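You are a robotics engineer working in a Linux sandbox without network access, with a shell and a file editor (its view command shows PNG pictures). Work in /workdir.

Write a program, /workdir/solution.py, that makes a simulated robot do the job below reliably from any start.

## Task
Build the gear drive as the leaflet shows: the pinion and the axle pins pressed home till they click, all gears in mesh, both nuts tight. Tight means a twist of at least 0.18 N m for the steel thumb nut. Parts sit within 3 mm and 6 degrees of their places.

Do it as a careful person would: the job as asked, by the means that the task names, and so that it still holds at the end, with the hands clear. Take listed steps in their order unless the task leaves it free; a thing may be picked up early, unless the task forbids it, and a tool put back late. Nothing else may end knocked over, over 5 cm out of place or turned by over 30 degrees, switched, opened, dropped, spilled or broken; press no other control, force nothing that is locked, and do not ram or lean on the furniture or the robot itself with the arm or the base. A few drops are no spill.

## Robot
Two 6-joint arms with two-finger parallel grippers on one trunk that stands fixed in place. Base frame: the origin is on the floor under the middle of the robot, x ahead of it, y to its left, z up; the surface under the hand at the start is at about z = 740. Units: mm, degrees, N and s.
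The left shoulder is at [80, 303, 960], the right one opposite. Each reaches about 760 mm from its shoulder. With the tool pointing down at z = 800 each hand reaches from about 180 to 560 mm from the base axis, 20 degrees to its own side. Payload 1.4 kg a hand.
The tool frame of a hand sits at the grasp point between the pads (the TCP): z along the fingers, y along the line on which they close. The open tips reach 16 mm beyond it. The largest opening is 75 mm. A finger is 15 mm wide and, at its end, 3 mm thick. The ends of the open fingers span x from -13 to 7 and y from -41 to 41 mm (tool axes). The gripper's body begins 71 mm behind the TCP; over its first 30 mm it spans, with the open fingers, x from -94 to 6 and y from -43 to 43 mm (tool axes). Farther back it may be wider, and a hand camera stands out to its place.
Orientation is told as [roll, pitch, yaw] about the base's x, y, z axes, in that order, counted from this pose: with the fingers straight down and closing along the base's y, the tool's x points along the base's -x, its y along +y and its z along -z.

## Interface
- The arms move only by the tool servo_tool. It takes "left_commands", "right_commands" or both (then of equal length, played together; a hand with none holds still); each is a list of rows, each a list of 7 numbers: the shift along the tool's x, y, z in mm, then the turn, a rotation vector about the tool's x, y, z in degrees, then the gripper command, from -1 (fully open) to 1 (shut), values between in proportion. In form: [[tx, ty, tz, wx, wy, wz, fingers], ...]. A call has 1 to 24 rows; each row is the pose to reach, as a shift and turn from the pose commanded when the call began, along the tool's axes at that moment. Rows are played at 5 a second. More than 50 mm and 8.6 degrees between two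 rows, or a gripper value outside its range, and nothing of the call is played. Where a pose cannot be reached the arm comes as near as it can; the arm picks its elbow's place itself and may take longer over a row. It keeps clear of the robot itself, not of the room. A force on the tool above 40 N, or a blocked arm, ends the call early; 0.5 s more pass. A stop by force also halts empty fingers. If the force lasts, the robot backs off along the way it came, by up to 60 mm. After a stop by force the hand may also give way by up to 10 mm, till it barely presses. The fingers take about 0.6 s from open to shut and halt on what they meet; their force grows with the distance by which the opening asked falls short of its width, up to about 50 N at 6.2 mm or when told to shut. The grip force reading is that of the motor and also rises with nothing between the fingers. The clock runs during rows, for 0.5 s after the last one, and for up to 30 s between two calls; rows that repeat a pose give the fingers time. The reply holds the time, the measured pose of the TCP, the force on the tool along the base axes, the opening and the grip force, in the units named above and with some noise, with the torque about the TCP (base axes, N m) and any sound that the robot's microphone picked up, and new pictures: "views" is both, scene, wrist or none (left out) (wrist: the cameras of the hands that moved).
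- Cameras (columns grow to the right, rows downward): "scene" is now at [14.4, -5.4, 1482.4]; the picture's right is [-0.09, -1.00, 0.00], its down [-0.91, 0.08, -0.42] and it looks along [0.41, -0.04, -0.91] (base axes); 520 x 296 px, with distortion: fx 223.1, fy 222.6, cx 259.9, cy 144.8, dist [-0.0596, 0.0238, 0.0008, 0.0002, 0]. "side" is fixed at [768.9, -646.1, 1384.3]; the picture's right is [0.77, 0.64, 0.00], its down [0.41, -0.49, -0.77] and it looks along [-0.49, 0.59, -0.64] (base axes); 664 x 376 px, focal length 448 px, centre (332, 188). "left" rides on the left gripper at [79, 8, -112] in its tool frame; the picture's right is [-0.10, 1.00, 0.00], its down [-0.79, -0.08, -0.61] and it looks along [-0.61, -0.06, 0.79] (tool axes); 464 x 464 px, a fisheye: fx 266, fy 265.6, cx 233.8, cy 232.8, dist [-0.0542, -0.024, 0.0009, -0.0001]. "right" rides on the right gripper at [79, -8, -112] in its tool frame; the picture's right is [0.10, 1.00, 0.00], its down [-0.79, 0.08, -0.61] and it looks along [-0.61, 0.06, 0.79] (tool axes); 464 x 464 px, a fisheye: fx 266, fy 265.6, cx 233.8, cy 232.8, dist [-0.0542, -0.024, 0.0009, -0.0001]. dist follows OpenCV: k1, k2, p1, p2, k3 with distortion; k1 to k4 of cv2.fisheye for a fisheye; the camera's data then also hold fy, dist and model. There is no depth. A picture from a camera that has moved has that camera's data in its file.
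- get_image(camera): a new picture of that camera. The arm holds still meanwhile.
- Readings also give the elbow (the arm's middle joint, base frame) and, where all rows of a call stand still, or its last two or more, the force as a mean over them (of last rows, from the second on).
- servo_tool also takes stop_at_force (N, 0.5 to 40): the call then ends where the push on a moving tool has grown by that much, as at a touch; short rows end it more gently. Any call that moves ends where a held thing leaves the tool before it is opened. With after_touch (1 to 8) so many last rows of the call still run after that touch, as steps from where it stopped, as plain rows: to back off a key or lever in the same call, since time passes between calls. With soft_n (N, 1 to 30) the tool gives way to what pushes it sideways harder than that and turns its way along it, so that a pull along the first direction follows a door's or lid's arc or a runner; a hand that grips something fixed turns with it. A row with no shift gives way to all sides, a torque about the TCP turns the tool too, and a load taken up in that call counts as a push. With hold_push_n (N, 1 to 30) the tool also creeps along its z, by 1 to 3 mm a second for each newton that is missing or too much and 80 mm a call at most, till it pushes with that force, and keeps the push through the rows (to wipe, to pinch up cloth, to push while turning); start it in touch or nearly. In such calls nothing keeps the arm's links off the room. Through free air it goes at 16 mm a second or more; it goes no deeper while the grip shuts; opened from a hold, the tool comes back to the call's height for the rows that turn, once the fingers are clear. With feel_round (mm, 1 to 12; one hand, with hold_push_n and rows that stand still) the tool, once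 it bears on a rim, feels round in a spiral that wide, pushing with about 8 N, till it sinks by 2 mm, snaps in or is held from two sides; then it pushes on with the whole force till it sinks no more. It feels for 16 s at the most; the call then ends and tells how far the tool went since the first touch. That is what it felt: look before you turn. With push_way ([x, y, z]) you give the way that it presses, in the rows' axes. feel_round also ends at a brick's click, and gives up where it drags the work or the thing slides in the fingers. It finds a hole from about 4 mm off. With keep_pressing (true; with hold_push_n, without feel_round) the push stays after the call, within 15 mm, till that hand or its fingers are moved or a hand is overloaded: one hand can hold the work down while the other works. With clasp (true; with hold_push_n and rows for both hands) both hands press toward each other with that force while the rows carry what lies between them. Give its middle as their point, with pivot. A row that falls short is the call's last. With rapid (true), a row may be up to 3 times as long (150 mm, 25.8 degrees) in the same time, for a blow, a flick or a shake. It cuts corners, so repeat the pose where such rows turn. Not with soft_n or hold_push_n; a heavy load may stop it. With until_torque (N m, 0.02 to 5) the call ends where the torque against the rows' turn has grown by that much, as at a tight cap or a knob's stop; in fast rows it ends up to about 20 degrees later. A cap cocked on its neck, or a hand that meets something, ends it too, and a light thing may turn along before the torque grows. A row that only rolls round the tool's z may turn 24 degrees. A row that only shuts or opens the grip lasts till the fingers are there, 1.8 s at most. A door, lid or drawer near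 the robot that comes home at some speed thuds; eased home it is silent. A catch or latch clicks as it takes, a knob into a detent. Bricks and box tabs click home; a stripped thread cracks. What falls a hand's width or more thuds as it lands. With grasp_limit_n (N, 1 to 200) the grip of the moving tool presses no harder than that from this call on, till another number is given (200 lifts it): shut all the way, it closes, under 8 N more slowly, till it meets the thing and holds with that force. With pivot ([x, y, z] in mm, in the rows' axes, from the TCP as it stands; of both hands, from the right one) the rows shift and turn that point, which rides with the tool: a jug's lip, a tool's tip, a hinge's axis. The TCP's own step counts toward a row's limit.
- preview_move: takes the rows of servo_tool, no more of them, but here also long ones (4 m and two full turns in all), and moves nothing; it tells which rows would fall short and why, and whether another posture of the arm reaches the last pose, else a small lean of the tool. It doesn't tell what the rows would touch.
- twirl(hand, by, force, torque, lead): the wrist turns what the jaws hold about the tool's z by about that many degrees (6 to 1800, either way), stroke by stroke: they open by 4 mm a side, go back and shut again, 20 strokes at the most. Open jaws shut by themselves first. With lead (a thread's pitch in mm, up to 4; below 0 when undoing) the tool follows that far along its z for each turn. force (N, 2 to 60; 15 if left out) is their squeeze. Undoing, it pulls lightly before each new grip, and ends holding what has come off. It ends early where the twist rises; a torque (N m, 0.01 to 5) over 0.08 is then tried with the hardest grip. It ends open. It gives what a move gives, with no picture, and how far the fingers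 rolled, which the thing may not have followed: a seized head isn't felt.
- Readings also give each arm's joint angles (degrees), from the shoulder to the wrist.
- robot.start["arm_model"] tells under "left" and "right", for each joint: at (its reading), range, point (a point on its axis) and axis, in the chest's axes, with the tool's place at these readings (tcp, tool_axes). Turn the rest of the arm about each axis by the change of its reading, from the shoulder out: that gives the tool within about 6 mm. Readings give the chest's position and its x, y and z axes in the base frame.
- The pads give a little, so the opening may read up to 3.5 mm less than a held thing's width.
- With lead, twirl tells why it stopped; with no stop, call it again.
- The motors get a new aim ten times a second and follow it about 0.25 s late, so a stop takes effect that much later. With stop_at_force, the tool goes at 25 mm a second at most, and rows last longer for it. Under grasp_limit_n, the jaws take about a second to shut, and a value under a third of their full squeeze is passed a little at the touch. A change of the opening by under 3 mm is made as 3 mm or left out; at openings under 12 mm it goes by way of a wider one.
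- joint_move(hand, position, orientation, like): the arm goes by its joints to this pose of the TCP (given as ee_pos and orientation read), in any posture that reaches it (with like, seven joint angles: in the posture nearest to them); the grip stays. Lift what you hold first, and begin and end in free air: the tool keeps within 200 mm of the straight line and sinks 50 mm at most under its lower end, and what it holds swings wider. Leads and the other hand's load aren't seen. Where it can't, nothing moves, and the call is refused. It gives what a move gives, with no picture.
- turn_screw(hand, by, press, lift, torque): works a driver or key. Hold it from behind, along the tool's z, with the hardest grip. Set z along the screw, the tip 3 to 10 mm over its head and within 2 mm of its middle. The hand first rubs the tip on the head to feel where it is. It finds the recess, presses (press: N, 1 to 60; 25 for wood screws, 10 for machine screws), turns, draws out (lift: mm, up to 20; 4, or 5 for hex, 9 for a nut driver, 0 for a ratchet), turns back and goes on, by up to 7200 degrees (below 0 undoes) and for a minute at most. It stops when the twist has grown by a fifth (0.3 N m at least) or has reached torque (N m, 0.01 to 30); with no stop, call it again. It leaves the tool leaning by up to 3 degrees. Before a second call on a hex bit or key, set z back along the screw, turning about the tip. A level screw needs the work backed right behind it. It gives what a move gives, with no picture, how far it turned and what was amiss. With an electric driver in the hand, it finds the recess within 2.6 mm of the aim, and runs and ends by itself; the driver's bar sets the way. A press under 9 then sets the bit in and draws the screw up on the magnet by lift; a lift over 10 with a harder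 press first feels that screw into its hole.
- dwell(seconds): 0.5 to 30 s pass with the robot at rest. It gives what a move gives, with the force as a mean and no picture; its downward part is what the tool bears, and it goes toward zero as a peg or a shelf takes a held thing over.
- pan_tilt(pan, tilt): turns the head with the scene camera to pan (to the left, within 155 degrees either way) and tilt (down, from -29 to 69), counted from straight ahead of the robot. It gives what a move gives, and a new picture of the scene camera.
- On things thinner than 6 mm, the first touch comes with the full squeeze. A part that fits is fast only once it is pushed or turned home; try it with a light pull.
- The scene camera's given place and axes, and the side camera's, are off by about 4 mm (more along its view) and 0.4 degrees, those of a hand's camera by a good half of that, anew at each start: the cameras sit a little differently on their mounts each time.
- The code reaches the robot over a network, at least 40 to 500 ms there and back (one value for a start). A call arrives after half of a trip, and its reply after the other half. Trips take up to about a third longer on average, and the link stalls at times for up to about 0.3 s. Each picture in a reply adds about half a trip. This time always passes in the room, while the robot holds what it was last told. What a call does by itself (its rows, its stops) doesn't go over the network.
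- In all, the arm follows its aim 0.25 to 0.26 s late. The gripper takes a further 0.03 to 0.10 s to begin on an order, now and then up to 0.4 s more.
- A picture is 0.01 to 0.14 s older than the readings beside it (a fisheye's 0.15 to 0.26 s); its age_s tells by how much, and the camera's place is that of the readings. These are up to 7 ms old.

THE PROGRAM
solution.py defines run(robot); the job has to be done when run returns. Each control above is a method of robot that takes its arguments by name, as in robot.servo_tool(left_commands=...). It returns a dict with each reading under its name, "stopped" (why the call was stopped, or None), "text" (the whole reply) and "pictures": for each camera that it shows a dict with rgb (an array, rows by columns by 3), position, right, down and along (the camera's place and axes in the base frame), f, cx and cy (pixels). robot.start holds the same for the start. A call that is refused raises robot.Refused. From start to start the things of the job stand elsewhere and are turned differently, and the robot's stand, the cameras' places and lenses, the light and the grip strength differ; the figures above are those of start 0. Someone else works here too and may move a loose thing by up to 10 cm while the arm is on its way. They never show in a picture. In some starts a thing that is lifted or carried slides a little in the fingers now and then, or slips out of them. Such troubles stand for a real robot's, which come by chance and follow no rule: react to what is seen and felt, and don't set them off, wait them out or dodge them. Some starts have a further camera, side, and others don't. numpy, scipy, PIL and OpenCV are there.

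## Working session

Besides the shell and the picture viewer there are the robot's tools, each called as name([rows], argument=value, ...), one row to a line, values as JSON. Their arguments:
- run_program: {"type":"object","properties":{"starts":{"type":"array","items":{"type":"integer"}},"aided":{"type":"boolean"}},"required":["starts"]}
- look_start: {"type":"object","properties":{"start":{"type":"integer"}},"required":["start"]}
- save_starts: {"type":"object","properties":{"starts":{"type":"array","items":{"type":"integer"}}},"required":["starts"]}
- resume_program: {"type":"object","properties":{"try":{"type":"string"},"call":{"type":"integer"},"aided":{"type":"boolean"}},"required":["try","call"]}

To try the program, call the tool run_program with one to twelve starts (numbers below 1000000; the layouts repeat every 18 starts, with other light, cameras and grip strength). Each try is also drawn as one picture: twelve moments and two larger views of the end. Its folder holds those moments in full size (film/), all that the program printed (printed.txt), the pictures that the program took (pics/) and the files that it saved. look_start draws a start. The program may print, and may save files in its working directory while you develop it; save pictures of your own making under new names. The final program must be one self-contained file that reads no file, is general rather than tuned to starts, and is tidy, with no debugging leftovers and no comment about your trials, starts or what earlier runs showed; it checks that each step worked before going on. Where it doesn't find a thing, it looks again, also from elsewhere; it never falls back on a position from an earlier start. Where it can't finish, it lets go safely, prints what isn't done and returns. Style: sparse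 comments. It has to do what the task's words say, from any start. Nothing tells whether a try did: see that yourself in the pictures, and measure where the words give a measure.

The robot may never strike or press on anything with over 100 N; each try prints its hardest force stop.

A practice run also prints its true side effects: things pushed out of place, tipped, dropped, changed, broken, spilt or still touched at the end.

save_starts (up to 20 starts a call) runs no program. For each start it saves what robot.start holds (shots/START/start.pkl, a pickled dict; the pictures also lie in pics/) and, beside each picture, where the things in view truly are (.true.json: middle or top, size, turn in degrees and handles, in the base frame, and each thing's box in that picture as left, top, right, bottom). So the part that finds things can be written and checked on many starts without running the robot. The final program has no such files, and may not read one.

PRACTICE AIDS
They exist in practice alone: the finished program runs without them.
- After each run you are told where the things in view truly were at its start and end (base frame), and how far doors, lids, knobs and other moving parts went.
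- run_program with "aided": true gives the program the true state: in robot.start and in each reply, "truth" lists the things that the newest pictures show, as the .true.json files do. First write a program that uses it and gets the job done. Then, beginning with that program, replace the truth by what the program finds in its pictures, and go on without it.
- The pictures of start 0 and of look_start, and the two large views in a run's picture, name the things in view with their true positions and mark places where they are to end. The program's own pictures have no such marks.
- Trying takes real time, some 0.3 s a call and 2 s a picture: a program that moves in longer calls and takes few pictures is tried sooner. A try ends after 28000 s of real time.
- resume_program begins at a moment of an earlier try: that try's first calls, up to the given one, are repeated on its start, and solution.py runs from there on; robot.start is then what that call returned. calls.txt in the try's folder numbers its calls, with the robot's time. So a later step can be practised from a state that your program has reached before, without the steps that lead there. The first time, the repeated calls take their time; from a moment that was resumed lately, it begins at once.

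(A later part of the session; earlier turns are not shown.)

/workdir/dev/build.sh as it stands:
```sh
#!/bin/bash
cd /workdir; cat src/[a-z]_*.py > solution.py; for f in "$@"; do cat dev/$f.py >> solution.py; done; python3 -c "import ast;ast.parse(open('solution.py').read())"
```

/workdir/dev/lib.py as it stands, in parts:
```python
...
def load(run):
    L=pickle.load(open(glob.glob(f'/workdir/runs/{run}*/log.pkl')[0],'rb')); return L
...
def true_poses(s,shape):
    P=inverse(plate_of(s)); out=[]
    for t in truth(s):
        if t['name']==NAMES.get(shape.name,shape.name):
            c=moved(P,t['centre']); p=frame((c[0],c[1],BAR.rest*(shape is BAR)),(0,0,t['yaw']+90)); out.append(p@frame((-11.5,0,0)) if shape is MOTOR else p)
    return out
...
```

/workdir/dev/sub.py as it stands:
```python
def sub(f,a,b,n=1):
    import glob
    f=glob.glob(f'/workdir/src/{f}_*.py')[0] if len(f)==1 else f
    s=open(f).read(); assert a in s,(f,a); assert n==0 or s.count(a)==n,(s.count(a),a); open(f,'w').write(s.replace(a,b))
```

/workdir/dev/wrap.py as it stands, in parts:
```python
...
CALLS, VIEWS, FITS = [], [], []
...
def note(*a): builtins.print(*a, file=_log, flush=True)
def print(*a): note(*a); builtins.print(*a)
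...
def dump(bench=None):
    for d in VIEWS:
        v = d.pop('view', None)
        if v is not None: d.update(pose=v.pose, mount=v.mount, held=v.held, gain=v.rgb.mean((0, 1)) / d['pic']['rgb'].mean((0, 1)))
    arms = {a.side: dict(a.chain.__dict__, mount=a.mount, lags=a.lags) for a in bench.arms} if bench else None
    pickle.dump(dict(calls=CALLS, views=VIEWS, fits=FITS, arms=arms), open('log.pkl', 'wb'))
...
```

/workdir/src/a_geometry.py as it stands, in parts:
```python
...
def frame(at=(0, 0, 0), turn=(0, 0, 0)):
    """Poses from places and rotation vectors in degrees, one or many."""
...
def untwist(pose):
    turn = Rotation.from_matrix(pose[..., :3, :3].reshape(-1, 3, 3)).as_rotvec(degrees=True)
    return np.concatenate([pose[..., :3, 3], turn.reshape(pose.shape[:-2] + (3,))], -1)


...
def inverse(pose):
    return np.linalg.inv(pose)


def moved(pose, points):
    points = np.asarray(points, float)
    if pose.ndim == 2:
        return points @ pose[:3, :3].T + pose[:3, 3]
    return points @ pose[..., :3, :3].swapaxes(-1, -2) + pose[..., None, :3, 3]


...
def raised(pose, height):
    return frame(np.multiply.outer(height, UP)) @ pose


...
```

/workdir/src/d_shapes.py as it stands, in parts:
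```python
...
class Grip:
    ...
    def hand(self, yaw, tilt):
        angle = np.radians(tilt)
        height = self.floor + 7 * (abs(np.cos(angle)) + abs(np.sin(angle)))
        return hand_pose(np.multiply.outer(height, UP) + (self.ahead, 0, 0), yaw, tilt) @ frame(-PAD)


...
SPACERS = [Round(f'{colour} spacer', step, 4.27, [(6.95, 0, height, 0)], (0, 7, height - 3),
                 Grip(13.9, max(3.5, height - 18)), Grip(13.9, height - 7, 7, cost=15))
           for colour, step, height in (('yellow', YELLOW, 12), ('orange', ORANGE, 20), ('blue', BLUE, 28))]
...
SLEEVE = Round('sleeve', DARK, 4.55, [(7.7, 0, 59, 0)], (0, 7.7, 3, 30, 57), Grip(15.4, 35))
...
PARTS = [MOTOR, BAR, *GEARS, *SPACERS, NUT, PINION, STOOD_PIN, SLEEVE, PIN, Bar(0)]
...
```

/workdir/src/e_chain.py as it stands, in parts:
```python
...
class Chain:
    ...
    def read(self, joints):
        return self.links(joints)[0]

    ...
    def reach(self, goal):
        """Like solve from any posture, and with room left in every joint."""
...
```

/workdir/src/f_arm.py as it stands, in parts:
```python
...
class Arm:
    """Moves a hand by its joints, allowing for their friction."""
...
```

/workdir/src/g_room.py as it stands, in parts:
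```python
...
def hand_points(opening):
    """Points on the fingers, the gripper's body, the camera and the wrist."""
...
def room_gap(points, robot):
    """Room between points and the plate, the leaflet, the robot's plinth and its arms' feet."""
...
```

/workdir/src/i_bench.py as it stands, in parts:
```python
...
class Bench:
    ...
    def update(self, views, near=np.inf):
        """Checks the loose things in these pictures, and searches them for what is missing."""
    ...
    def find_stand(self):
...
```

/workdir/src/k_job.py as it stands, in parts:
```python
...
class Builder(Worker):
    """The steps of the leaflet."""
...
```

```bash
cd /workdir; for s in 0 4 5 9; do echo == $s; ls -la --time-style=full-iso runs/023_start$s/log.txt; grep -v '^     fit' runs/023_start$s/log.txt | tail -12 | cut -c1-190; tail -2 runs/023_start$s/log.txt| cut -c1-150; done; ls runs/023_start4/.link | tail -3; ls runs/023_start4/.link | wc -l
```

```text
== 0
-rw-r--r-- 1 agent agent 42720 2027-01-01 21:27:25.095457171 +0000 runs/023_start0/log.txt
   [142] plan True 18.68 right 90 0
   [143] TROUBLE the yellow spacer is not where it was
   [154] plan True 24.07 right 105 -8
   [158] right hand out of reach, approached as far as the arm can: row 13 (row 13: the arm would meet the robot's body; short by 18.0 mm and 0.0 degrees)
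   [159] TROUBLE the right arm was stopped: right hand out of reach, approached as far as the arm can
   [162] plan True 27.37 right 90 -8
   [164] TROUBLE the yellow spacer is not where it was
   [170] plan True 32.67 right 105 -8
   [174] right hand out of reach, approached as far as the arm can: row 12 (row 12: the arm would meet the robot's body; short by 15.0 mm and 0.0 degrees)
   [175] TROUBLE the right arm was stopped: right hand out of reach, approached as far as the arm can
   [178] plan True 36.24 right 90 0
   [180] TROUBLE the yellow spacer is not where it was
     fit v75 refine  175/192 [ 0.34  0.35  0.02 -0.01  0.01 -0.  ] sd [0.27 0.25 0.69 0.17 0.18 3.  ]
     fit v77 refine  160/192 [-0.16 -0.03 -0.02  0.03  0.04  0.  ] sd [0.22 0.37 0.69 0.18 0.17 3.  ]
== 4
-rw-r--r-- 1 agent agent 24819 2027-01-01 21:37:19.667478902 +0000 runs/023_start4/log.txt
   [138] heard: snap
   [138] home [-1.1  -1.73 -0.28] 0.45 [-0.46 -0.1  12.3 ] snap
   [141] inspect [-0.19 -0.11 -1.07] -0.0 0.58
STEP the yellow spacer 408.1 141
   [141] plan True 14.83 left 150 0
   [149] grip [-0.8  -0.16  0.69] [-0.47  0.09  0.93]
   [158] insert 0 [ 1.05 -1.05] -9.9 0.34 [-0.32  0.09  0.64]
   [159] home [-0.28 -0.6  -0.27] 0.39 [-0.57  0.31  3.26] 
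   [162] inspect [ 0.23 -0.13 -0.14] 0.0 0.8
STEP the orange spacer 459.7 162
   [162] plan True 36.36 left 90 0
   [170] grip [0.24 1.59 0.59] [-0.31 -0.18  1.05]
     fit v69 refine  52/58 [ 0.07 -0.06 -0.26 -0.01 -0.12 -0.  ] sd [0.41 0.16 0.64 0.3  0.53 1.5 ]
     fit v69 refine  54/59 [ 0.44 -0.11 -0.89 -0.03 -0.59 -0.  ] sd [0.94 0.17 1.42 0.39 0.99 2.  ]
== 5
-rw-r--r-- 1 agent agent 37077 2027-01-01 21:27:24.847457162 +0000 runs/023_start5/log.txt
   [154] inspect [0.17 0.27 1.16] 0.0 0.63
STEP axle pin 3 436.8 154
   [154] plan True 22.29 right 30 0
   [160] grip [-1.8   0.04 -0.33] [-0.16  0.11  0.54]
   [171] insert 0 [-0.62 -0.06] -2.91 0.26 [-2.14  2.02  1.36]
   [172] home [-0.79 -0.02  5.64] 0.57 [-0.43  1.18  5.12] 
   [173] heard: snap
   [173] home [-2.35 -2.31  1.74] 0.85 [-0.32  0.12 13.07] snap
   [176] inspect [ 0.39 -0.05  0.12] 0.0 0.58
STEP the yellow spacer 494.7 176
   [176] plan True 14.67 left 90 0
   [183] grip [-1.25  0.02 -0.47] [-0.24  0.09  0.91]
     fit v71 refine  41/61 [ 0.09 -0.08 -0.1   0.   -0.07 -0.  ] sd [0.41 0.18 0.66 0.3  0.58 1.5 ]
     fit v71 refine  42/61 [ 0.44 -0.11 -0.71  0.   -0.96  0.  ] sd [0.96 0.18 1.47 0.4  1.77 2.  ]
== 9
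-rw-r--r-- 1 agent agent 28210 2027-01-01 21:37:19.676263737 +0000 runs/023_start9/log.txt
STEP axle pin 3 411.0 145
   [145] plan True 29.16 right 30 -8
   [152] grip [-0.12  0.09  0.62] [-0.14  0.2   0.64]
   [164] insert 0 [0.04 0.22] -5.66 0.23 [-0.64 -0.18  2.56]
   [165] home [-0.28  0.02  5.35] 0.22 [-0.68 -1.07  4.04] 
   [166] heard: snap
   [166] home [-0.7  -0.01 -0.35] 0.31 [-0.76 -0.06 14.01] snap
   [169] inspect [-0.13 -0.05 -0.33] -0.0 0.86
STEP the yellow spacer 479.5 169
   [169] plan True 18.28 left 0 0
   [180] grip [ 0.93  0.19 -1.48] [-0.28 -0.26  0.29]
   [187] insert 0 [0.17 0.21] -9.42 0.21 [0.03 0.13 0.91]
     fit v69 refine  58/60 [-0.   -0.11 -0.32  0.   -1.55 -0.  ] sd [0.93 0.18 1.48 0.4  1.57 2.  ]
   [187] insert 0 [0.17 0.21] -9.42 0.21 [0.03 0.13 0.91]
call99
pid
up
350
```

```bash
cd /workdir; grep -n "^\[(" runs/023_start0/log.txt | cut -c1-900; awk '/STEP the yellow spacer/{f=1} f' runs/023_start0/log.txt | cut -c1-170 | head -120; python3 - <<'E'
import json,glob
for f in glob.glob('/workdir/shots/0/**/*scene*.true.json',recursive=True)[:1]:
    d=json.load(open(f))
    for t in (d if isinstance(d,list) else d['things']): print(t.get('name'),t.get('middle') or t.get('top'),t.get('turn'))
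E
```

```text
75:[('motor', [215.0, -65.0]), ('bridge bar', [0.0, -120.0]), ('yellow gear', [-163.0, 111.0]), ('orange gear', [-371.0, -48.0]), ('blue gear', [-26.0, 104.0]), ('yellow spacer', [-211.0, -169.0]), ('orange spacer', [-30.0, 204.0]), ('blue spacer', [-150.0, -88.0]), ('thumb nut', [314.0, 66.0]), ('thumb nut', [340.0, -100.0]), ('pinion', [165.0, 153.0]), ('axle pin', [200.0, -0.0]), ('axle pin', [251.0, -0.0]), ('axle pin', [301.0, -1.0]), ('sleeve', [-233.0, -82.0]), ('sleeve', [-295.0, 141.0]), ('wooden ring', [-260.0, -116.0]), ('wooden ring', [-200.0, -116.0])]
STEP the yellow spacer 399.9 142
   [142] plan True 18.68 right 90 0
     fit v60 sight_plate  282/331 [ 0.   -0.33 -0.18  0.04 -0.01  0.01] sd [0.51 0.59 0.53 0.09 0.09 0.08]
     fit v60 refine  0/106 [0. 0. 0. 0. 0. 0.] sd [3.  3.  0.7 0.2 0.2 3. ]
     fit v60 refine  0/106 [0. 0. 0. 0. 0. 0.] sd [3.  3.  0.7 0.2 0.2 3. ]
     fit v60 refine  0/106 [0. 0. 0. 0. 0. 0.] sd [3.  3.  0.7 0.2 0.2 3. ]
     fit v60 refine  0/106 [0. 0. 0. 0. 0. 0.] sd [3.  3.  0.7 0.2 0.2 3. ]
     fit v60 refine  0/106 [ 0. -0. -0. -0. -0. -0.] sd [3.  3.  0.7 0.2 0.2 3. ]
     fit v60 refine  0/106 [0. 0. 0. 0. 0. 0.] sd [3.  3.  0.7 0.2 0.2 3. ]
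   [143] TROUBLE the yellow spacer is not where it was
     fit v61 sight_plate  102/107 [ 0.16 -0.29 -0.21  0.06  0.03 -0.02] sd [0.67 0.7  0.58 0.1  0.1  0.11]
     fit v61 measure  138/188 [-1.33  0.79 -0.08  0.   -0.   -0.  ] sd [0.5  0.31 0.68 0.2  0.2  3.  ]
     fit v61 refine  115/159 [-0.18  0.23 -0.    0.    0.01  1.68] sd [0.47 0.32 0.69 0.2  0.2  0.86]
     fit v61 refine  47/105 [ 0.22  0.43  0.01  0.    0.   -0.  ] sd [0.44 0.38 0.7  0.2  0.2  3.  ]
     fit v61 refine  46/105 [ 0.21  0.41  0.01  0.    0.   -0.  ] sd [0.44 0.38 0.7  0.2  0.2  3.  ]
     fit v61 refine  47/105 [ 0.24  0.39  0.01  0.    0.   -0.  ] sd [0.45 0.38 0.7  0.2  0.2  3.  ]
     fit v61 refine  46/105 [ 0.23  0.42  0.01  0.    0.   -0.  ] sd [0.45 0.38 0.7  0.2  0.2  3.  ]
     fit v61 refine  46/105 [ 0.18  0.41  0.01  0.    0.   -0.  ] sd [0.44 0.38 0.7  0.2  0.2  3.  ]
     fit v61 refine  46/105 [ 0.22  0.41  0.01  0.    0.   -0.  ] sd [0.45 0.38 0.7  0.2  0.2  3.  ]
     fit v61 refine  185/192 [ 0.3  -0.22 -0.01  0.02  0.   -0.  ] sd [0.22 0.39 0.69 0.18 0.17 3.  ]
     fit v61 refine  48/105 [-0.51 -4.21 -0.03  0.   -0.   -0.  ] sd [0.48 0.39 0.7  0.2  0.2  3.  ]
     fit v62 sight_plate  27/27 [ 0.17  0.27  0.02 -0.12  0.01  0.  ] sd [0.74 0.73 0.67 0.13 0.12 0.13]
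     fit v61 refine  267/267 [-0.04 -0.02  0.15  0.01 -0.   -0.12] sd [0.6  0.22 0.64 0.2  0.19 0.12]
     fit v62 measure  211/253 [-1.8   0.86 -0.07 -0.02  0.01  0.  ] sd [0.22 0.55 0.67 0.2  0.2  3.  ]
     fit v62 refine  137/210 [-1.59 -0.13 -0.02  0.01 -0.01 -0.02] sd [0.25 0.59 0.69 0.2  0.2  0.69]
     fit v61 refine  47/105 [ 0.22  0.43  0.01  0.    0.   -0.  ] sd [0.44 0.38 0.7  0.2  0.2  3.  ]
     fit v61 refine  46/105 [ 0.21  0.41  0.01  0.    0.   -0.  ] sd [0.44 0.38 0.7  0.2  0.2  3.  ]
     fit v61 refine  47/105 [ 0.24  0.39  0.01  0.    0.   -0.  ] sd [0.45 0.38 0.7  0.2  0.2  3.  ]
     fit v61 refine  46/105 [ 0.23  0.42  0.01  0.    0.   -0.  ] sd [0.45 0.38 0.7  0.2  0.2  3.  ]
     fit v61 refine  46/105 [ 0.18  0.41  0.01  0.    0.   -0.  ] sd [0.44 0.38 0.7  0.2  0.2  3.  ]
     fit v61 refine  46/105 [ 0.22  0.41  0.01  0.    0.   -0.  ] sd [0.45 0.38 0.7  0.2  0.2  3.  ]
     fit v62 refine  115/132 [-0.22 -0.69 -0.04  0.01 -0.01 -0.  ] sd [0.33 0.43 0.69 0.2  0.2  3.  ]
     fit v61 refine  184/192 [ 0.   -0.02 -0.01  0.02 -0.01 -0.  ] sd [0.22 0.39 0.69 0.18 0.17 3.  ]
     fit v61 refine  48/105 [-0.51 -4.21 -0.03  0.   -0.   -0.  ] sd [0.48 0.39 0.7  0.2  0.2  3.  ]
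     fit v63 sight_plate  112/128 [ 0.13 -0.39 -0.06  0.21  0.01  0.06] sd [0.8  0.76 0.62 0.11 0.11 0.12]
     fit v61 refine  267/267 [ 0.01 -0.01  0.15  0.01 -0.   -0.  ] sd [0.6  0.22 0.64 0.2  0.19 0.12]
     fit v63 measure  189/252 [-0.23  1.57 -0.1  -0.01 -0.02 -0.  ] sd [0.5  0.35 0.67 0.2  0.2  3.  ]
     fit v63 refine  124/211 [ 0.54  1.14 -0.01  0.    0.01 -0.51] sd [0.54 0.38 0.68 0.2  0.2  0.72]
     fit v63 refine  124/211 [ 0.51  1.16 -0.    0.    0.01 -0.11] sd [0.54 0.38 0.68 0.2  0.2  0.71]
     fit v63 refine  122/211 [ 0.58  1.22 -0.01 -0.    0.01 -1.26] sd [0.54 0.38 0.68 0.2  0.2  0.72]
     fit v63 refine  126/211 [ 0.59  1.16 -0.01  0.    0.01 -0.17] sd [0.54 0.38 0.68 0.2  0.2  0.73]
     fit v63 refine  81/210 [-1.16  0.1   0.01 -0.    0.01 -1.05] sd [0.6  0.45 0.68 0.2  0.2  1.16]
     fit v63 refine  79/211 [ 0.15 -1.69 -0.05  0.   -0.    0.13] sd [0.62 0.43 0.69 0.2  0.2  1.01]
     fit v61 refine  47/105 [ 0.22  0.43  0.01  0.    0.   -0.  ] sd [0.44 0.38 0.7  0.2  0.2  3.  ]
     fit v61 refine  46/105 [ 0.21  0.41  0.01  0.    0.   -0.  ] sd [0.44 0.38 0.7  0.2  0.2  3.  ]
     fit v61 refine  47/105 [ 0.24  0.39  0.01  0.    0.   -0.  ] sd [0.45 0.38 0.7  0.2  0.2  3.  ]
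     fit v61 refine  46/105 [ 0.23  0.42  0.01  0.    0.   -0.  ] sd [0.45 0.38 0.7  0.2  0.2  3.  ]
     fit v61 refine  46/105 [ 0.18  0.41  0.01  0.    0.   -0.  ] sd [0.44 0.38 0.7  0.2  0.2  3.  ]
     fit v61 refine  46/105 [ 0.22  0.41  0.01  0.    0.   -0.  ] sd [0.45 0.38 0.7  0.2  0.2  3.  ]
     fit v62 refine  116/132 [-0.01 -0.03 -0.02  0.   -0.01 -0.  ] sd [0.33 0.43 0.69 0.2  0.2  3.  ]
     fit v61 refine  185/192 [-0.    0.01 -0.01  0.02 -0.   -0.  ] sd [0.22 0.39 0.69 0.18 0.17 3.  ]
     fit v61 refine  48/105 [-0.51 -4.21 -0.03  0.   -0.   -0.  ] sd [0.48 0.39 0.7  0.2  0.2  3.  ]
     fit v64 sight_plate  273/290 [ 0.37  0.26 -0.09 -0.08  0.06  0.03] sd [0.65 0.52 0.44 0.07 0.1  0.09]
     fit v65 sight_plate  47/48 [ 0.01 -0.03  0.01  0.02  0.02 -0.01] sd [0.75 0.82 0.6  0.12 0.11 0.12]
     fit v66 sight_plate  312/354 [-0.2   0.17 -0.25 -0.05 -0.05 -0.01] sd [0.64 0.58 0.74 0.11 0.1  0.1 ]
     fit v67 sight_plate  324/366 [ 0.07 -0.68 -0.39  0.2   0.01 -0.04] sd [0.5  0.4  0.49 0.08 0.08 0.1 ]
     fit v64 refine  356/356 [-0.6   0.1   0.32  0.01 -0.02 -0.02] sd [0.31 0.1  0.54 0.2  0.16 0.07]
     fit v67 measure  160/249 [ 0.99  0.58 -0.18  0.03 -0.01  0.  ] sd [0.34 0.27 0.67 0.19 0.19 3.  ]
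     fit v67 refine  153/223 [ 0.43 -0.12 -0.01  0.01 -0.02 -0.13] sd [0.34 0.28 0.68 0.2  0.2  0.55]
     fit v65 measure  185/248 [ 0.67  1.94 -0.04 -0.    0.    0.  ] sd [0.24 0.33 0.68 0.2  0.2  3.  ]
     fit v65 refine  149/209 [ 0.46  1.69  0.07 -0.   -0.    0.18] sd [0.24 0.36 0.69 0.2  0.2  0.6 ]
     fit v67 measure  250/297 [ 0.1   0.33 -0.07 -0.03 -0.   -0.  ] sd [0.39 0.51 0.67 0.2  0.2  3.  ]
     fit v67 refine  199/262 [-0.13  0.16  0.05  0.01 -0.02 -0.27] sd [0.4  0.52 0.68 0.2  0.2  0.74]
     fit v64 refine  90/106 [ 0.1  -0.07  0.03 -0.    0.    0.  ] sd [0.37 0.29 0.7  0.2  0.2  3.  ]
     fit v67 refine  102/118 [ 0.17  0.01 -0.04  0.   -0.01  0.  ] sd [0.62 0.61 0.68 0.2  0.2  3.  ]
     fit v64 refine  115/131 [ 0.12  0.62  0.03  0.    0.   -0.  ] sd [0.21 0.29 0.7  0.2  0.2  3.  ]
     fit v64 refine  174/192 [-0.51  0.17  0.04 -0.03  0.02 -0.  ] sd [0.27 0.25 0.69 0.17 0.18 3.  ]
     fit v66 refine  164/192 [ 0.15  0.45 -0.01  0.02  0.03  0.  ] sd [0.22 0.37 0.69 0.18 0.17 3.  ]
   [154] plan True 24.07 right 105 -8
   [158] right hand out of reach, approached as far as the arm can: row 13 (row 13: the arm would meet the robot's body; short by 18.0 mm and 0.0 degrees)
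   [159] TROUBLE the right arm was stopped: right hand out of reach, approached as far as the arm can
   [162] plan True 27.37 right 90 -8
     fit v68 sight_plate  220/251 [-0.05 -0.61 -0.08  0.08 -0.03 -0.04] sd [0.52 0.61 0.58 0.1  0.09 0.09]
     fit v68 refine  0/106 [0. 0. 0. 0. 0. 0.] sd [3.  3.  0.7 0.2 0.2 3. ]
     fit v68 refine  0/106 [0. 0. 0. 0. 0. 0.] sd [3.  3.  0.7 0.2 0.2 3. ]
     fit v68 refine  0/106 [0. 0. 0. 0. 0. 0.] sd [3.  3.  0.7 0.2 0.2 3. ]
     fit v68 refine  0/106 [0. 0. 0. 0. 0. 0.] sd [3.  3.  0.7 0.2 0.2 3. ]
     fit v68 refine  0/106 [ 0. -0. -0. -0. -0. -0.] sd [3.  3.  0.7 0.2 0.2 3. ]
     fit v68 refine  0/106 [0. 0. 0. 0. 0. 0.] sd [3.  3.  0.7 0.2 0.2 3. ]
   [164] TROUBLE the yellow spacer is not where it was
     fit v69 sight_plate  109/110 [ 0.06  0.11 -0.08 -0.06  0.01  0.02] sd [0.68 0.67 0.56 0.1  0.1  0.11]
     fit v69 measure  130/172 [-0.28 -0.19 -0.11 -0.   -0.    0.  ] sd [0.52 0.29 0.68 0.2  0.2  3.  ]
     fit v69 refine  95/140 [ 0.78 -0.62 -0.02  0.    0.    1.61] sd [0.52 0.32 0.69 0.2  0.2  0.9 ]
     fit v69 refine  42/106 [-0.25  0.45  0.    0.    0.   -0.  ] sd [0.47 0.4  0.7  0.2  0.2  3.  ]
     fit v69 refine  42/106 [-0.27  0.44  0.    0.    0.   -0.  ] sd [0.47 0.4  0.7  0.2  0.2  3.  ]
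     fit v69 refine  41/106 [-0.25  0.45  0.    0.    0.   -0.  ] sd [0.47 0.4  0.7  0.2  0.2  3.  ]
     fit v69 refine  42/106 [-0.25  0.45  0.    0.    0.   -0.  ] sd [0.47 0.4  0.7  0.2  0.2  3.  ]
     fit v69 refine  42/106 [-0.26  0.44  0.    0.    0.   -0.  ] sd [0.47 0.4  0.7  0.2  0.2  3.  ]
     fit v69 refine  42/106 [-0.26  0.45  0.    0.    0.   -0.  ] sd [0.47 0.4  0.7  0.2  0.2  3.  ]
     fit v69 refine  183/192 [ 0.17 -0.11 -0.02  0.01  0.   -0.  ] sd [0.21 0.39 0.69 0.18 0.17 3.  ]
     fit v69 refine  43/106 [-0.75 -4.08 -0.03  0.01  0.    0.  ] sd [0.53 0.43 0.7  0.2  0.2  3.  ]
     fit v70 sight_plate  218/248 [-0.11  0.1  -0.12 -0.06 -0.08  0.08] sd [0.65 0.62 0.51 0.09 0.1  0.1 ]
     fit v69 refine  275/275 [-0.09 -0.16  0.06  0.01  0.03 -0.02] sd [0.59 0.22 0.62 0.2  0.18 0.12]
     fit v70 measure  192/251 [-1.27 -0.42 -0.13 -0.01 -0.02 -0.  ] sd [0.48 0.25 0.68 0.2  0.2  3.  ]
     fit v70 refine  147/211 [-0.4  -0.48  0.01 -0.    0.01  0.07] sd [0.5  0.25 0.68 0.2  0.2  0.64]
     fit v70 refine  53/105 [-0.13  0.48  0.    0.    0.   -0.  ] sd [0.29 0.36 0.7  0.2  0.2  3.  ]
     fit v70 refine  54/105 [-0.14  0.48  0.    0.    0.   -0.  ] sd [0.29 0.36 0.7  0.2  0.2  3.  ]
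     fit v70 refine  54/105 [-0.12  0.5   0.    0.    0.   -0.  ] sd [0.29 0.35 0.7  0.2  0.2  3.  ]
     fit v70 refine  55/105 [-0.11  0.5   0.    0.    0.   -0.  ] sd [0.29 0.36 0.7  0.2  0.2  3.  ]
     fit v70 refine  54/105 [-0.13  0.47  0.    0.    0.   -0.  ] sd [0.29 0.36 0.7  0.2  0.2  3.  ]
     fit v70 refine  54/105 [-0.14  0.49  0.    0.    0.   -0.  ] sd [0.29 0.36 0.7  0.2  0.2  3.  ]
     fit v70 refine  127/132 [ 0.48  0.15 -0.01  0.01 -0.    0.  ] sd [0.38 0.38 0.69 0.2  0.2  3.  ]
     fit v70 refine  171/192 [-0.4  -0.04 -0.03 -0.   -0.02 -0.  ] sd [0.16 0.4  0.69 0.19 0.17 3.  ]
   [170] plan True 32.67 right 105 -8
   [174] right hand out of reach, approached as far as the arm can: row 12 (row 12: the arm would meet the robot's body; short by 15.0 mm and 0.0 degrees)
   [175] TROUBLE the right arm was stopped: right hand out of reach, approached as far as the arm can
   [178] plan True 36.24 right 90 0
     fit v71 sight_plate  252/292 [-0.25  0.23 -0.01 -0.09 -0.04 -0.03] sd [0.55 0.57 0.63 0.09 0.1  0.08]
     fit v71 refine  0/106 [0. 0. 0. 0. 0. 0.] sd [3.  3.  0.7 0.2 0.2 3. ]
     fit v71 refine  0/106 [0. 0. 0. 0. 0. 0.] sd [3.  3.  0.7 0.2 0.2 3. ]
     fit v71 refine  0/106 [0. 0. 0. 0. 0. 0.] sd [3.  3.  0.7 0.2 0.2 3. ]
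     fit v71 refine  0/106 [0. 0. 0. 0. 0. 0.] sd [3.  3.  0.7 0.2 0.2 3. ]
     fit v71 refine  0/106 [ 0. -0. -0. -0. -0. -0.] sd [3.  3.  0.7 0.2 0.2 3. ]
     fit v71 refine  0/106 [-0.  0. -0. -0. -0. -0.] sd [3.  3.  0.7 0.2 0.2 3. ]
   [180] TROUBLE the yellow spacer is not where it was
     fit v72 sight_plate  94/100 [ 0.13 -0.16 -0.16  0.02  0.05 -0.04] sd [0.74 0.68 0.55 0.1  0.11 0.11]
     fit v72 measure  158/205 [ 0.1   1.18 -0.14 -0.   -0.01  0.  ] sd [0.47 0.29 0.68 0.2  0.2  3.  ]
     fit v72 refine  122/179 [ 0.92  0.71 -0.02  0.    0.    0.8 ] sd [0.47 0.31 0.69 0.2  0.2  0.82]
     fit v72 refine  35/106 [ 0.39 -0.62  0.01  0.    0.   -0.  ] sd [0.64 0.46 0.7  0.2  0.2  3.  ]
     fit v72 refine  35/106 [ 0.4  -0.57  0.01  0.    0.   -0.  ] sd [0.63 0.46 0.7  0.2  0.2  3.  ]
red gear motor None None
yellow spacer None None
yellow gear None None
orange spacer None None
orange gear None None
blue spacer None None
blue gear None None
black sleeve None None
black sleeve None None
bridge bar None None
white pinion None None
axle pin None None
axle pin None None
axle pin None None
steel thumb nut None None
steel thumb nut None None
```

```bash
cd /workdir; cat dev/lib.py; cat dev/show.py; cat dev/lg.sh; cat dev/res.sh; cat src/b_edges.py src/c_view.py
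```

```text
import glob,pickle,time,json,sys
for f in sorted(glob.glob('/workdir/src/[a-z]_*.py')): exec(compile(open(f).read(),f,'exec'))
np.set_printoptions(suppress=True,precision=2,linewidth=170)
def tile(ims,cols,out='/workdir/v/a.png'):
    h=max(i.shape[0] for i in ims); w=max(i.shape[1] for i in ims)
    ims=[np.pad(i,((0,h-i.shape[0]),(0,w-i.shape[1]),(0,0))) for i in ims]
    while len(ims)%cols: ims.append(np.zeros_like(ims[0]))
    cv2.imwrite(out,np.vstack([np.hstack(ims[i:i+cols]) for i in range(0,len(ims),cols)]))
def overlay(rgb,sets,size=310,text='',box=None,flip=True,gamma=.8):
    """sets: list of (pixels, bgr)"""
    if box is None:
        P=np.vstack([p for p,c in sets]); lo,hi=P.min(0),P.max(0); c=(lo+hi)/2; h=max((hi-lo).max()/2+10,22)
    else: c,h=np.array(box[:2],float),box[2]
    k=size/(2*h)*(-1 if flip else 1); A=np.array([[k,0,size/2-k*c[0]],[0,k,size/2-k*c[1]]])
    im=cv2.warpAffine((255*(np.clip(rgb,0,255)/255.)**gamma).astype(np.uint8)[:,:,::-1].copy(),A,(size,size),flags=cv2.INTER_CUBIC)
    for p,col in sets:
        for u,v in p*k+A[:,2]:
            if abs(u)<3000 and abs(v)<3000: cv2.circle(im,(int(round(u*8)),int(round(v*8))),6,col,-1,cv2.LINE_AA,3)
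    cv2.putText(im,text,(3,14),0,.45,(255,255,0),1,cv2.LINE_AA); return im
def truth(s):
    T={}
    for f in glob.glob(f'/workdir/shots/{s%18}/pics/*.true.json'):
        for t in json.load(open(f))['things']: T[(t['name'],tuple(t['centre']))]=t
    return list(T.values())
def plate_of(s):
    b=[t for t in truth(s) if 'bar' in t['name']][0]['centre']; return frame((b[0]+120,b[1],749),(0,0,-90))
def load(run):
    L=pickle.load(open(glob.glob(f'/workdir/runs/{run}*/log.pkl')[0],'rb')); return L
def mkview(d):
    v=View(d['pic']); v.rgb=v.rgb*d['gain'].astype(np.float32); v.pose=d['pose']; v.mount=d['mount']; v.opening=d['opening']; v.held=d['held']; return v
def chain_of(L,side):
    c=Chain.__new__(Chain); c.__dict__.update(L['arms'][side]); return c
RUNS=[('011',15),('009_start1',1),('010_start0',0),('010_start8',8),('010_start13',13),('010_start16',16)]
def plot(sets,title='',size=(260,260),line=False):
    """sets: (x,y,bgr)"""
    im=np.full((size[1],size[0],3),255,np.uint8); X=np.concatenate([s[0] for s in sets]); Y=np.concatenate([s[1] for s in sets]); lo=np.array([X.min(),Y.min()]); hi=np.array([X.max(),Y.max()])+1e-6
    for x,y,c in sets:
        P=((np.c_[x,y]-lo)/(hi-lo)*(size[0]-50,40-size[1])+(42,size[1]-20)).astype(np.int32)
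        for p in P: cv2.circle(im,tuple(p.tolist()),2,c,-1,cv2.LINE_AA)
        if line: cv2.polylines(im,[P],False,c,1,cv2.LINE_AA)
    for t,p in((title,(60,12)),(f'{hi[1]:.2f}',(0,22)),(f'{(hi[1]+lo[1])/2:.2f}',(0,size[1]//2)),(f'{lo[1]:.2f}',(0,size[1]-20)),(f'{lo[0]:.2f}',(35,size[1]-4)),(f'{hi[0]:.2f}',(size[0]-42,size[1]-4))): cv2.putText(im,t,p,0,.4,(0,0,0),1,cv2.LINE_AA)
    return cv2.rectangle(im,(0,0),(size[0]-1,size[1]-1),(150,150,150))
COL=[(0,0,220),(0,150,0),(220,0,0),(0,160,220),(160,0,160),(160,160,0),(0,0,0),(120,120,120)]
NAMES={'motor':'red gear motor','pinion':'white pinion','sleeve':'black sleeve','thumb nut':'steel thumb nut'}
def true_poses(s,shape):
    P=inverse(plate_of(s)); out=[]
    for t in truth(s):
        if t['name']==NAMES.get(shape.name,shape.name):
            c=moved(P,t['centre']); p=frame((c[0],c[1],BAR.rest*(shape is BAR)),(0,0,t['yaw']+90)); out.append(p@frame((-11.5,0,0)) if shape is MOTOR else p)
    return out
def old(d): v=mkview(d); v.pose=frame((0,0,1.6))@v.pose; return v
def bench():
    b=Bench.__new__(Bench); b.plate=Thing(Plate(),np.eye(4),True); b.things=[]; b.wanted=dict(KIT); b.random=np.random.default_rng(0); return b
exec(open('/workdir/dev/lib.py').read())
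# usage: show.py run v1 v2 ... ; shows the measure fits of these views
L=load(sys.argv[1]); ims=[]
for a in sys.argv[2:]:
    n,*k=map(int,a.split(':')); F=[f for f in L['fits'] if f['n']==n and f['who']=='measure']; d=L['views'][n]; rgb=d['pic']['rgb']*d['gain']
    for f in ([F[i] for i in k] if k else F):
        if len(f['px']): ims.append(overlay(rgb,[(f['px'][f['hits']],(0,255,0)),(f['px'][~f['hits']],(0,0,255))],text=f"v{n} {f['hits'].sum()}/{len(f['hits'])}"))
    if not F: ims.append(overlay(rgb,[],box=(232,232,232),text=f'v{n}'))
tile(ims,4)
#!/bin/bash
# log without the fit lines
grep -v '^     fit' /workdir/runs/$1*/log.txt | grep -v '^\[(' | cut -c1-${2:-150}
#!/bin/bash
# res.sh statefile experiment : builds a solution that starts from a saved state
cd /workdir; dev/build.sh wrap; python3 -c "
import base64,zlib;print('import base64,zlib\nSTATE=pickle.loads(zlib.decompress(base64.b64decode(%r)))'%base64.b64encode(zlib.compress(open('$1','rb').read())))" >> solution.py; cat dev/$2.py >> solution.py


# ---------------------------------------------------------------- edge models
# An edge point is a row of 12: place, tangent, outward way, and the colour step
# from outside to inside (zero where any step will do).

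ANY = (0, 0, 0)
LIGHT = (0.45, 0.45, 0.45)
DARK = (-0.45, -0.45, -0.45)
PALE = (0, 1, 0)
GREY = (-1.3, -0.3, 1.8)
RED = (0.6, -0.9, 0)
YELLOW = (0.2, 0.6, -1)
ORANGE = (0.9, -0.3, -0.8)
BLUE = (-0.8, 0, 0.8)
WOOD = (1.2, 0, -0.8)
TEAL = (-1.2, 0.4, 0.4)


def edge_rows(places, tangents, outward, step):
    places = np.asarray(places, float)
    return np.hstack([np.broadcast_to(np.asarray(a, float), places.shape)
                      for a in (places, tangents, outward, step)])


def arc(centre, radius, step=ANY, first=0, last=360, gap=1.2):
    count = max(5, int(radius * np.radians(last - first) / gap))
    out = radial(first + (np.arange(count) + 0.5) * (last - first) / count)
    return edge_rows(np.array(centre) + radius * out, np.cross(UP, out), out, step)


def line(a, b, outward, step=ANY, gap=2.0):
    a, b = np.array(a, float), np.array(b, float)
    count = max(1, int(norm(b - a) / gap))
    return edge_rows(a + np.outer((np.arange(count) + 0.5) / count, b - a), unit(b - a), outward, step)


def outline(corners, height, step=ANY, gap=2.0):
    """The edges along corners that run counterclockwise."""
    corners = np.c_[corners, np.full(len(corners), height)]
    ways = np.diff(corners, axis=0)
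    counts = np.maximum(norm(ways) // gap, 1).astype(int)
    side = np.repeat(np.arange(len(ways)), counts)
    shares = (np.arange(len(side)) - (np.cumsum(counts) - counts)[side] + 0.5) / counts[side]
    tangents = unit(ways)[side]
    return edge_rows(corners[side] + shares[:, None] * ways[side], tangents, np.cross(tangents, UP), step)


def facing(edges, eye):
    return ((eye - edges[:, :3]) * edges[:, 6:9]).sum(1) > 0


def top_rim(edges, eye, crease=LIGHT):
    """A top's outline: where its wall shows, it is only a crease."""
    edges[facing(edges, eye), 9:] = crease
    return edges


def flanks(centre, radius, foot, top, eye, step):
    way = eye[:2] - centre
    half = np.degrees(np.arccos(min(1, radius / norm(way))))
    middle = np.degrees(np.arctan2(way[1], way[0]))
    return np.vstack([line(np.r_[centre, foot] + radius * out, np.r_[centre, top] + radius * out, out, step, 1.2)
                      for out in radial(middle + np.array([-half, half]))])


def drum(centre, radius, foot, top, eye, step, crease=LIGHT):
    low = arc((*centre, foot), radius, step)
    return np.vstack([top_rim(arc((*centre, top), radius, step), eye, crease), low[facing(low, eye)],
                      flanks(centre, radius, foot, top, eye, step)])


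def cog(teeth, radius, foot, top, eye, step):
    """A toothed wheel; ten teeth have a tooth on the x axis, more have a gap there."""
    profile = [(radius - 3.6, -2.0, 0), (radius, -0.6, 0), (radius, 0.6, 0), (radius - 3.6, 2.0, 0)]
    corners = moved(spin((np.arange(teeth + 1) + 0.5 * (teeth > 10)) * 360 / teeth), profile).reshape(-1, 3)
    rim = outline(corners[:4 * teeth + 1, :2], top, step)
    low = rim - np.r_[(top - foot) * UP, np.zeros(9)]
    toward = (unit(low[:, :2]) * unit(eye[:2] - low[:, :2])).sum(1) > 0.5
    return np.vstack([top_rim(rim, eye), low[toward & facing(low, eye) & (norm(low[:, :2]) > radius - 1)]])


# ---------------------------------------------------------------- pictures

MAT_COLOUR = np.array([140, 121, 98], np.float32)


def finger_thickness(depth):
    return np.interp(depth, (0, 27, 60), (2.9, 7.9, 22.1))


def finger_back(depth):
    return -7.2 - 0.81 * depth


def finger_edges(opening):
    rows = []
    for s in (-1, 1):
        front = [(6.5, s * (opening / 2 + finger_thickness(d)), 16 - d) for d in (3, 27, 55)]
        back = [(finger_back(d), s * (opening / 2 + 0.06 + 0.034 * d), 16 - d) for d in (4, 55)]
        rows += [line(a, b, (0, s, 0), DARK) for a, b in zip(front, front[1:])]
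        rows += [line(*back, (0, -s, 0), DARK, 3),
                 line((4, s * opening / 2, 16), (-5, s * opening / 2, 16), (0, -s, 0), DARK, 1.2),
                 line((6.5, s * (opening / 2 + 1), 16), (6.5, s * (opening / 2 + 2), 16), UP, DARK, 0.3)]
    return np.vstack(rows)


def in_gripper(points, opening, margin):
    x, y, z = np.moveaxis(points, -1, 0)
    depth = np.clip(16 - z, 0, 60)
    side = abs(y) - opening / 2
    finger = ((z < 16 + margin) & (x < 7 + margin) & (x > finger_back(depth) - margin)
              & (side > -margin) & (side < finger_thickness(depth) + margin))
    return finger | ((z < -58) & (x < 10) & (abs(y) < 60))


def sample(image, pixels):
    flat = pixels.reshape(-1, 2).astype(np.float32)
    padded = np.pad(flat, ((0, 1024 - len(flat) % 1024), (0, 0))).reshape(-1, 1024, 2)
    values = cv2.remap(image, padded, None, cv2.INTER_LINEAR, borderMode=cv2.BORDER_REPLICATE)
    return values.reshape(-1, *image.shape[2:])[:len(flat)].reshape(pixels.shape[:-1] + image.shape[2:])


class View:
    """A picture with its lens, its pose and what the hand hides in it."""

    def __init__(self, picture):
        self.rgb = picture['rgb'].astype(np.float32)
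        self.size = np.array(self.rgb.shape[1::-1])
        self.focal = np.array([picture['f'], picture.get('fy', picture['f'])])
        self.centre = np.array([picture['cx'], picture['cy']])
        self.fisheye = picture.get('model') == 'fisheye'
        self.dist = np.array(picture.get('dist', np.zeros(5)), float)
        axes = np.array([picture['right'], picture['down'], picture['along']], float).T
        self.pose = frame(picture['position'], Rotation.from_matrix(axes).as_rotvec(degrees=True))
        self.mount = None
        self.opening = 75.0
        self.held = []
        self.blurs = {}

    @cached_property
    def clear(self):
        """A picture that is 1 wherever the hand hides nothing, for a fisheye."""
        bent = (grid(*(np.arange(1.5, size, 4) for size in self.size)) - self.centre) / self.focal
        angles = np.linspace(0, 1.2, 60)
        radii = (self.pixels(radial(90 - np.degrees(angles))[:, [0, 2, 1]]) - self.centre)[:, 0] / self.focal[0]
        angles = np.interp(norm(bent), radii, angles)[:, None]
        seen = self.shows(300 * np.hstack([np.sin(angles) * unit(bent), np.cos(angles)]), 3)
        return cv2.resize(cv2.erode(np.float32(seen).reshape(self.size // 4).T, None), tuple(self.size))

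    def pixels(self, points):
        """Pixels of points given in the camera's frame."""
        x, y, z = np.moveaxis(points, -1, 0)
        k = self.dist
        if self.fisheye:
            r = np.hypot(x, y) + 1e-9
            angle = np.minimum(np.arctan2(r, z), 1.3)
            s = angle * angle
            scale = angle * (1 + s * (k[0] + s * (k[1] + s * (k[2] + s * k[3])))) / r
            return np.stack([x * scale, y * scale], -1) * self.focal + self.centre
        x, y = x / np.maximum(z, 1e-3), y / np.maximum(z, 1e-3)
        s = np.minimum(x * x + y * y, 4)
        scale = 1 + s * (k[0] + s * (k[1] + s * k[4]))
        bent = [x * scale + 2 * k[2] * x * y + k[3] * (s + 2 * x * x),
                y * scale + 2 * k[3] * x * y + k[2] * (s + 2 * y * y)]
        return np.stack(bent, -1) * self.focal + self.centre

    def shows(self, points, margin=1.5):
        """Which points of the camera's frame are in the picture and not behind the hand."""
        pixels = self.pixels(points)
        seen = ((pixels > 4) & (pixels < self.size - 5)).all(-1) & (points[..., 2] > 0)
        if self.fisheye:
            seen &= norm(pixels - self.centre) < 0.92 * self.focal[0]
        if self.mount is None:
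            return seen
        near = points[seen]
        steps = np.minimum(np.arange(50, 190, 2.5), norm(near)[:, None] - 2)
        rays = moved(self.mount, unit(near)[:, None] * steps[..., None])
        free = ~in_gripper(rays, self.opening, margin).any(1)
        for pose, cylinders in self.held:
            to_part = inverse(pose) @ self.mount
            free &= ~blocked(moved(to_part, near), to_part[:3, 3], cylinders)
        seen[seen] = free
        return seen

    def blurred(self, sigma):
        if sigma not in self.blurs:
            self.blurs[sigma] = cv2.GaussianBlur(self.rgb, (0, 0), sigma)
        return self.blurs[sigma]

    def likeness(self, tint):
        """How well each pixel has this tint; a third number lets dark pixels count as well."""
        logs = np.log((self.blurred(0.7) + 8) / (MAT_COLOUR + 8))
        tints = logs[..., ::2] - logs[..., 1:2]
        tints /= np.maximum(1, 2 * norm(tints))[..., None]
        like = np.exp(-4 * (norm(tints - tint[:2]) / norm(tint[:2])) ** 2)
        if len(tint) > 2:
            like = np.maximum(0.7 * like * (logs[..., 1] < 0.2), np.clip((tint[2] - logs[..., 1]) / 0.4, 0, 1))
        return np.float32(like)

    def balance(self, mat_points):
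        """Scales the colours so that the mat looks the same in every picture."""
        points = moved(inverse(self.pose), mat_points)
        colours = sample(self.blurred(1.0), self.pixels(points[self.shows(points, 5)])) + 1
        if len(colours) >= 20:
            green = colours[:, 1:2]
            self.rgb = self.rgb * (MAT_COLOUR / np.median(colours / green, 0) / np.median(green)).astype(np.float32)
            self.blurs = {}


def probe(view, pixels, normals, steps, reach, span):
    """How far along each normal the best colour step lies, and how strong it is."""
    pace = max(0.5, span / 2)
    half = int(round(span / pace))
    count = int(np.ceil(reach / pace)) + 1 + half
    offsets = np.arange(-count, count + 1) * pace
    places = pixels[:, None] + offsets[:, None] * normals[:, None]
    profile = sample(view.blurred(max(0.8, span / 2)), places)
    change = profile[:, :-2 * half] - profile[:, 2 * half:]
    offsets = offsets[half + 1:-half - 1]
    score = np.where(steps.any(1)[:, None], (change * steps[:, None]).sum(2), 0.7 * norm(change))
    before, here, after = score[:, :-2], score[:, 1:-1], score[:, 2:]
    peaks = np.where((here >= before) & (here > after), np.maximum(here, 0), 0)
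    best = np.argmax(np.sqrt(peaks) * np.exp(-0.5 * (offsets / reach) ** 2), 1)
    before, here, after = (a[np.arange(len(best)), best] for a in (before, peaks, after))
    between = np.clip(0.5 * (before - after) / np.minimum(before - 2 * here + after, -1e-6), -0.5, 0.5)
    return offsets[best] + pace * between, here


@dataclass
class Fit:
    values: np.ndarray
    cov: np.ndarray
    edges: np.ndarray
    hits: np.ndarray

    @property
    def share(self):
        return self.hits.sum() / max(len(self.hits), 12)


def fit(view, model, place, cov, start=None, reach=None, margin=1.5):
    """Moves a model till its edges lie on the picture's.

    place(values) is the model's pose in the camera's frame; the values are
    expected near zero with covariance cov. One more unknown, the width that
    blur adds to every shape, is fitted along with them.
    """
    count = len(cov)
    values = np.r_[np.zeros(count) if start is None else start, 0.0]
    prior = np.diag(np.r_[np.zeros(count), 0.2 ** -2])
    prior[:count, :count] = np.linalg.inv(cov)
    nudges = np.vstack([np.zeros(count), 1e-3 * np.eye(count)])
    if reach is None:
        pose = place(values[:count])
        points = model(inverse(pose)[:3, 3], True)[:, :3]
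        tried = view.pixels(moved(place(values[:count] + np.vstack([nudges[0], np.linalg.cholesky(cov).T])), points))
        reach = np.clip(2 * np.median(norm(norm(tried[1:] - tried[0]).T)), 3, 35)
    for reach in [*np.geomspace(reach, 2, 2 + int(2.2 * np.log(reach / 2))), 2]:
        pose = place(values[:count])
        edges = model(inverse(pose)[:3, 3], reach > 5)
        edges = edges[view.shows(moved(pose, edges[:, :3]), margin)]
        if len(edges) < 6:
            return Fit(np.zeros(count), cov, edges, np.zeros(len(edges), bool))
        pixels, along, out = (view.pixels(moved(pose, edges[:, :3] + 0.1 * way))
                              for way in (0, edges[:, 3:6], edges[:, 6:9]))
        normals = unit(along - pixels)[:, ::-1] * (-1, 1)
        normals *= np.where(((out - pixels) * normals).sum(1) < 0, -1, 1)[:, None]
        shift, strength = probe(view, pixels, normals, edges[:, 9:], reach, np.clip(reach / 4, 1, 4))
        goal = (pixels * normals).sum(1) + shift
        trust = np.where(strength > 4, np.minimum(strength / 20, 1), 0)
        for scale in (0.7 * reach, 0.4 * reach, max(0.25 * reach, 0.5)):
            tried = (view.pixels(moved(place(values[:count] + nudges), edges[:, :3])) * normals).sum(2)
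            miss = tried[0] + values[count] - goal
            slopes = np.c_[(tried[1:] - tried[0]).T / 1e-3, np.ones(len(miss))]
            weight = trust / (1 + (miss / scale) ** 2) ** 2 / (2 * scale) ** 2
            precision = slopes.T @ (slopes * weight[:, None]) + prior
            values = values - np.linalg.solve(precision, slopes.T @ (weight * miss) + prior @ values)
    return Fit(values[:count], np.linalg.inv(precision)[:count, :count], edges, (trust > 0) & (abs(miss) < 0.8))
```

```bash
cd /workdir; cat > /tmp/a.py <<'E'
exec(open('/workdir/dev/lib.py').read())
for s in range(18):
    print(s, [(sh.name[:8], [p[:2,3].round().astype(int).tolist() for p in true_poses(s,sh)]) for sh in (*SPACERS,SLEEVE)]) if s in (0,) else None
import numpy as np
A=[]
for s in range(18):
    for sh in PARTS[:-2]:
        for p in true_poses(s,sh): A.append((s,sh.name,*p[:2,3]))
xy=np.array([a[2:] for a in A]); print(xy.min(0),xy.max(0))
for n in set(a[1] for a in A):
    x=np.array([a[2:] for a in A if a[1]==n]); print(n,x.min(0),x.max(0))
E
python3 /tmp/a.py; cat dev/t8.py | head -40
```

```text
0 [('yellow s', [[-211, -169]]), ('orange s', [[-31, 203]]), ('blue spa', [[-150, -88]]), ('sleeve', [[-295, 140], [-233, -82]])]
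[-397. -169.] [415. 204.]
bridge bar [  -0. -120.] [  -0. -120.]
orange spacer [-373. -163.] [ 43. 203.]
blue spacer [-372. -166.] [ 21. 203.]
motor [  21.81 -129.74] [409.09 172.57]
thumb nut [ -59. -155.] [415. 199.]
pinion [   6. -153.] [382. 197.]
sleeve [-397. -168.] [ 79. 182.]
axle pin [200.  -0.] [300.   0.]
blue gear [-368.  -51.] [ 77. 175.]
yellow gear [-381. -101.] [-67. 168.]
yellow spacer [-377. -169.] [-31. 155.]
orange gear [-386. -116.] [  4. 204.]
exec(open('/workdir/dev/lib.py').read())
for run,lst in (('015_start5',[(81,GEARS[0]),(84,GEARS[0]),(86,GEARS[0])]),('014_start0',[(32,PINION)]),('014_start5',[(32,PINION)])):
    L=load(run); s=int(run.split('start')[1])
    for n,sh in lst:
        b=bench(); v=mkview(L['views'][n]); p=true_poses(s,sh)[0]; t=Thing(sh,p); t0=time.time(); pose,f=b.sight(v,t,(3,3,.7,.2,.2,3)); print(run,n,f.share,pose[:3,3]-p[:3,3],time.time()-t0)
```

View /workdir/start0/pics/000_side.png

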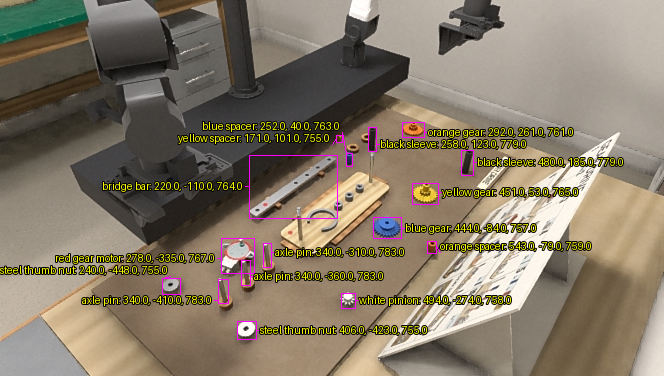

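```bash
cd /workdir; python3 - <<'E'
exec(open('dev/sub.py').read())
sub('dev/wrap.py',"""    return v
Arm.view""","""    if len(VIEWS) > 3: shrink(VIEWS[-4])
    return v
def shrink(d):
    v = d.pop('view', None)
    if v is not None: d.update(pose=v.pose, mount=v.mount, held=v.held, gain=v.rgb.mean((0, 1)) / d['pic']['rgb'].mean((0, 1)))
Arm.view""")
sub('dev/wrap.py',"""    for d in VIEWS:
        v = d.pop('view', None)
        if v is not None: d.update(pose=v.pose, mount=v.mount, held=v.held, gain=v.rgb.mean((0, 1)) / d['pic']['rgb'].mean((0, 1)))
""","""    for d in VIEWS: shrink(d)
""")
E
cat > dev/x7.py <<'E'
def run(robot):
    b = Builder(robot); b.find_stand(); first=True
    for arm in b.arms:
        arm.chain.errors[:] = 0; S = arm.chain.stand
        for X in (171,181,191):
          for tilt in (-35,-25,-16,-8,0,8,16):
            out=[]
            for yaw in (45,60,75,90,105,120,135):
                p = moved(S,(X,101,749)); p[2]=moved(S,(X,101,749))[2]
                pose = frame(p)@SPACERS[0].grips[0].hand(np.array(yaw),np.array(tilt))
                q,ok = arm.chain.reach(raised(pose,np.array([120,60,0])))
                g = room_gap(moved(pose,hand_points(24)),S).min()
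                if not ok[-1]: out.append(f'  --- {g:4.0f}'); continue
                path=np.vstack([np.linspace(arm.aim,q[0],5)[1:],q[1:]])
                rows = untwist(inverse(arm.chain.read(arm.aim)) @ arm.chain.read(path))
                r = robot.preview_move(**{f'{arm.side}_commands': np.c_[rows, np.full(len(rows), 0.36)].tolist()})
                import re
                m=re.findall(r'row 6:.*?short by ([\d.]+)',r['text'])
                out.append(f'{float(m[0]) if m else 0:5.0f} {g:4.0f}')
                if first and (m or yaw==135): note({k:v for k,v in r.items() if k!='pictures'}); first=not m
            note(arm.side[0],X,f'{tilt:3}','|'.join(out))
E
dev/build.sh wrap x7
```

```text
(no output)
```

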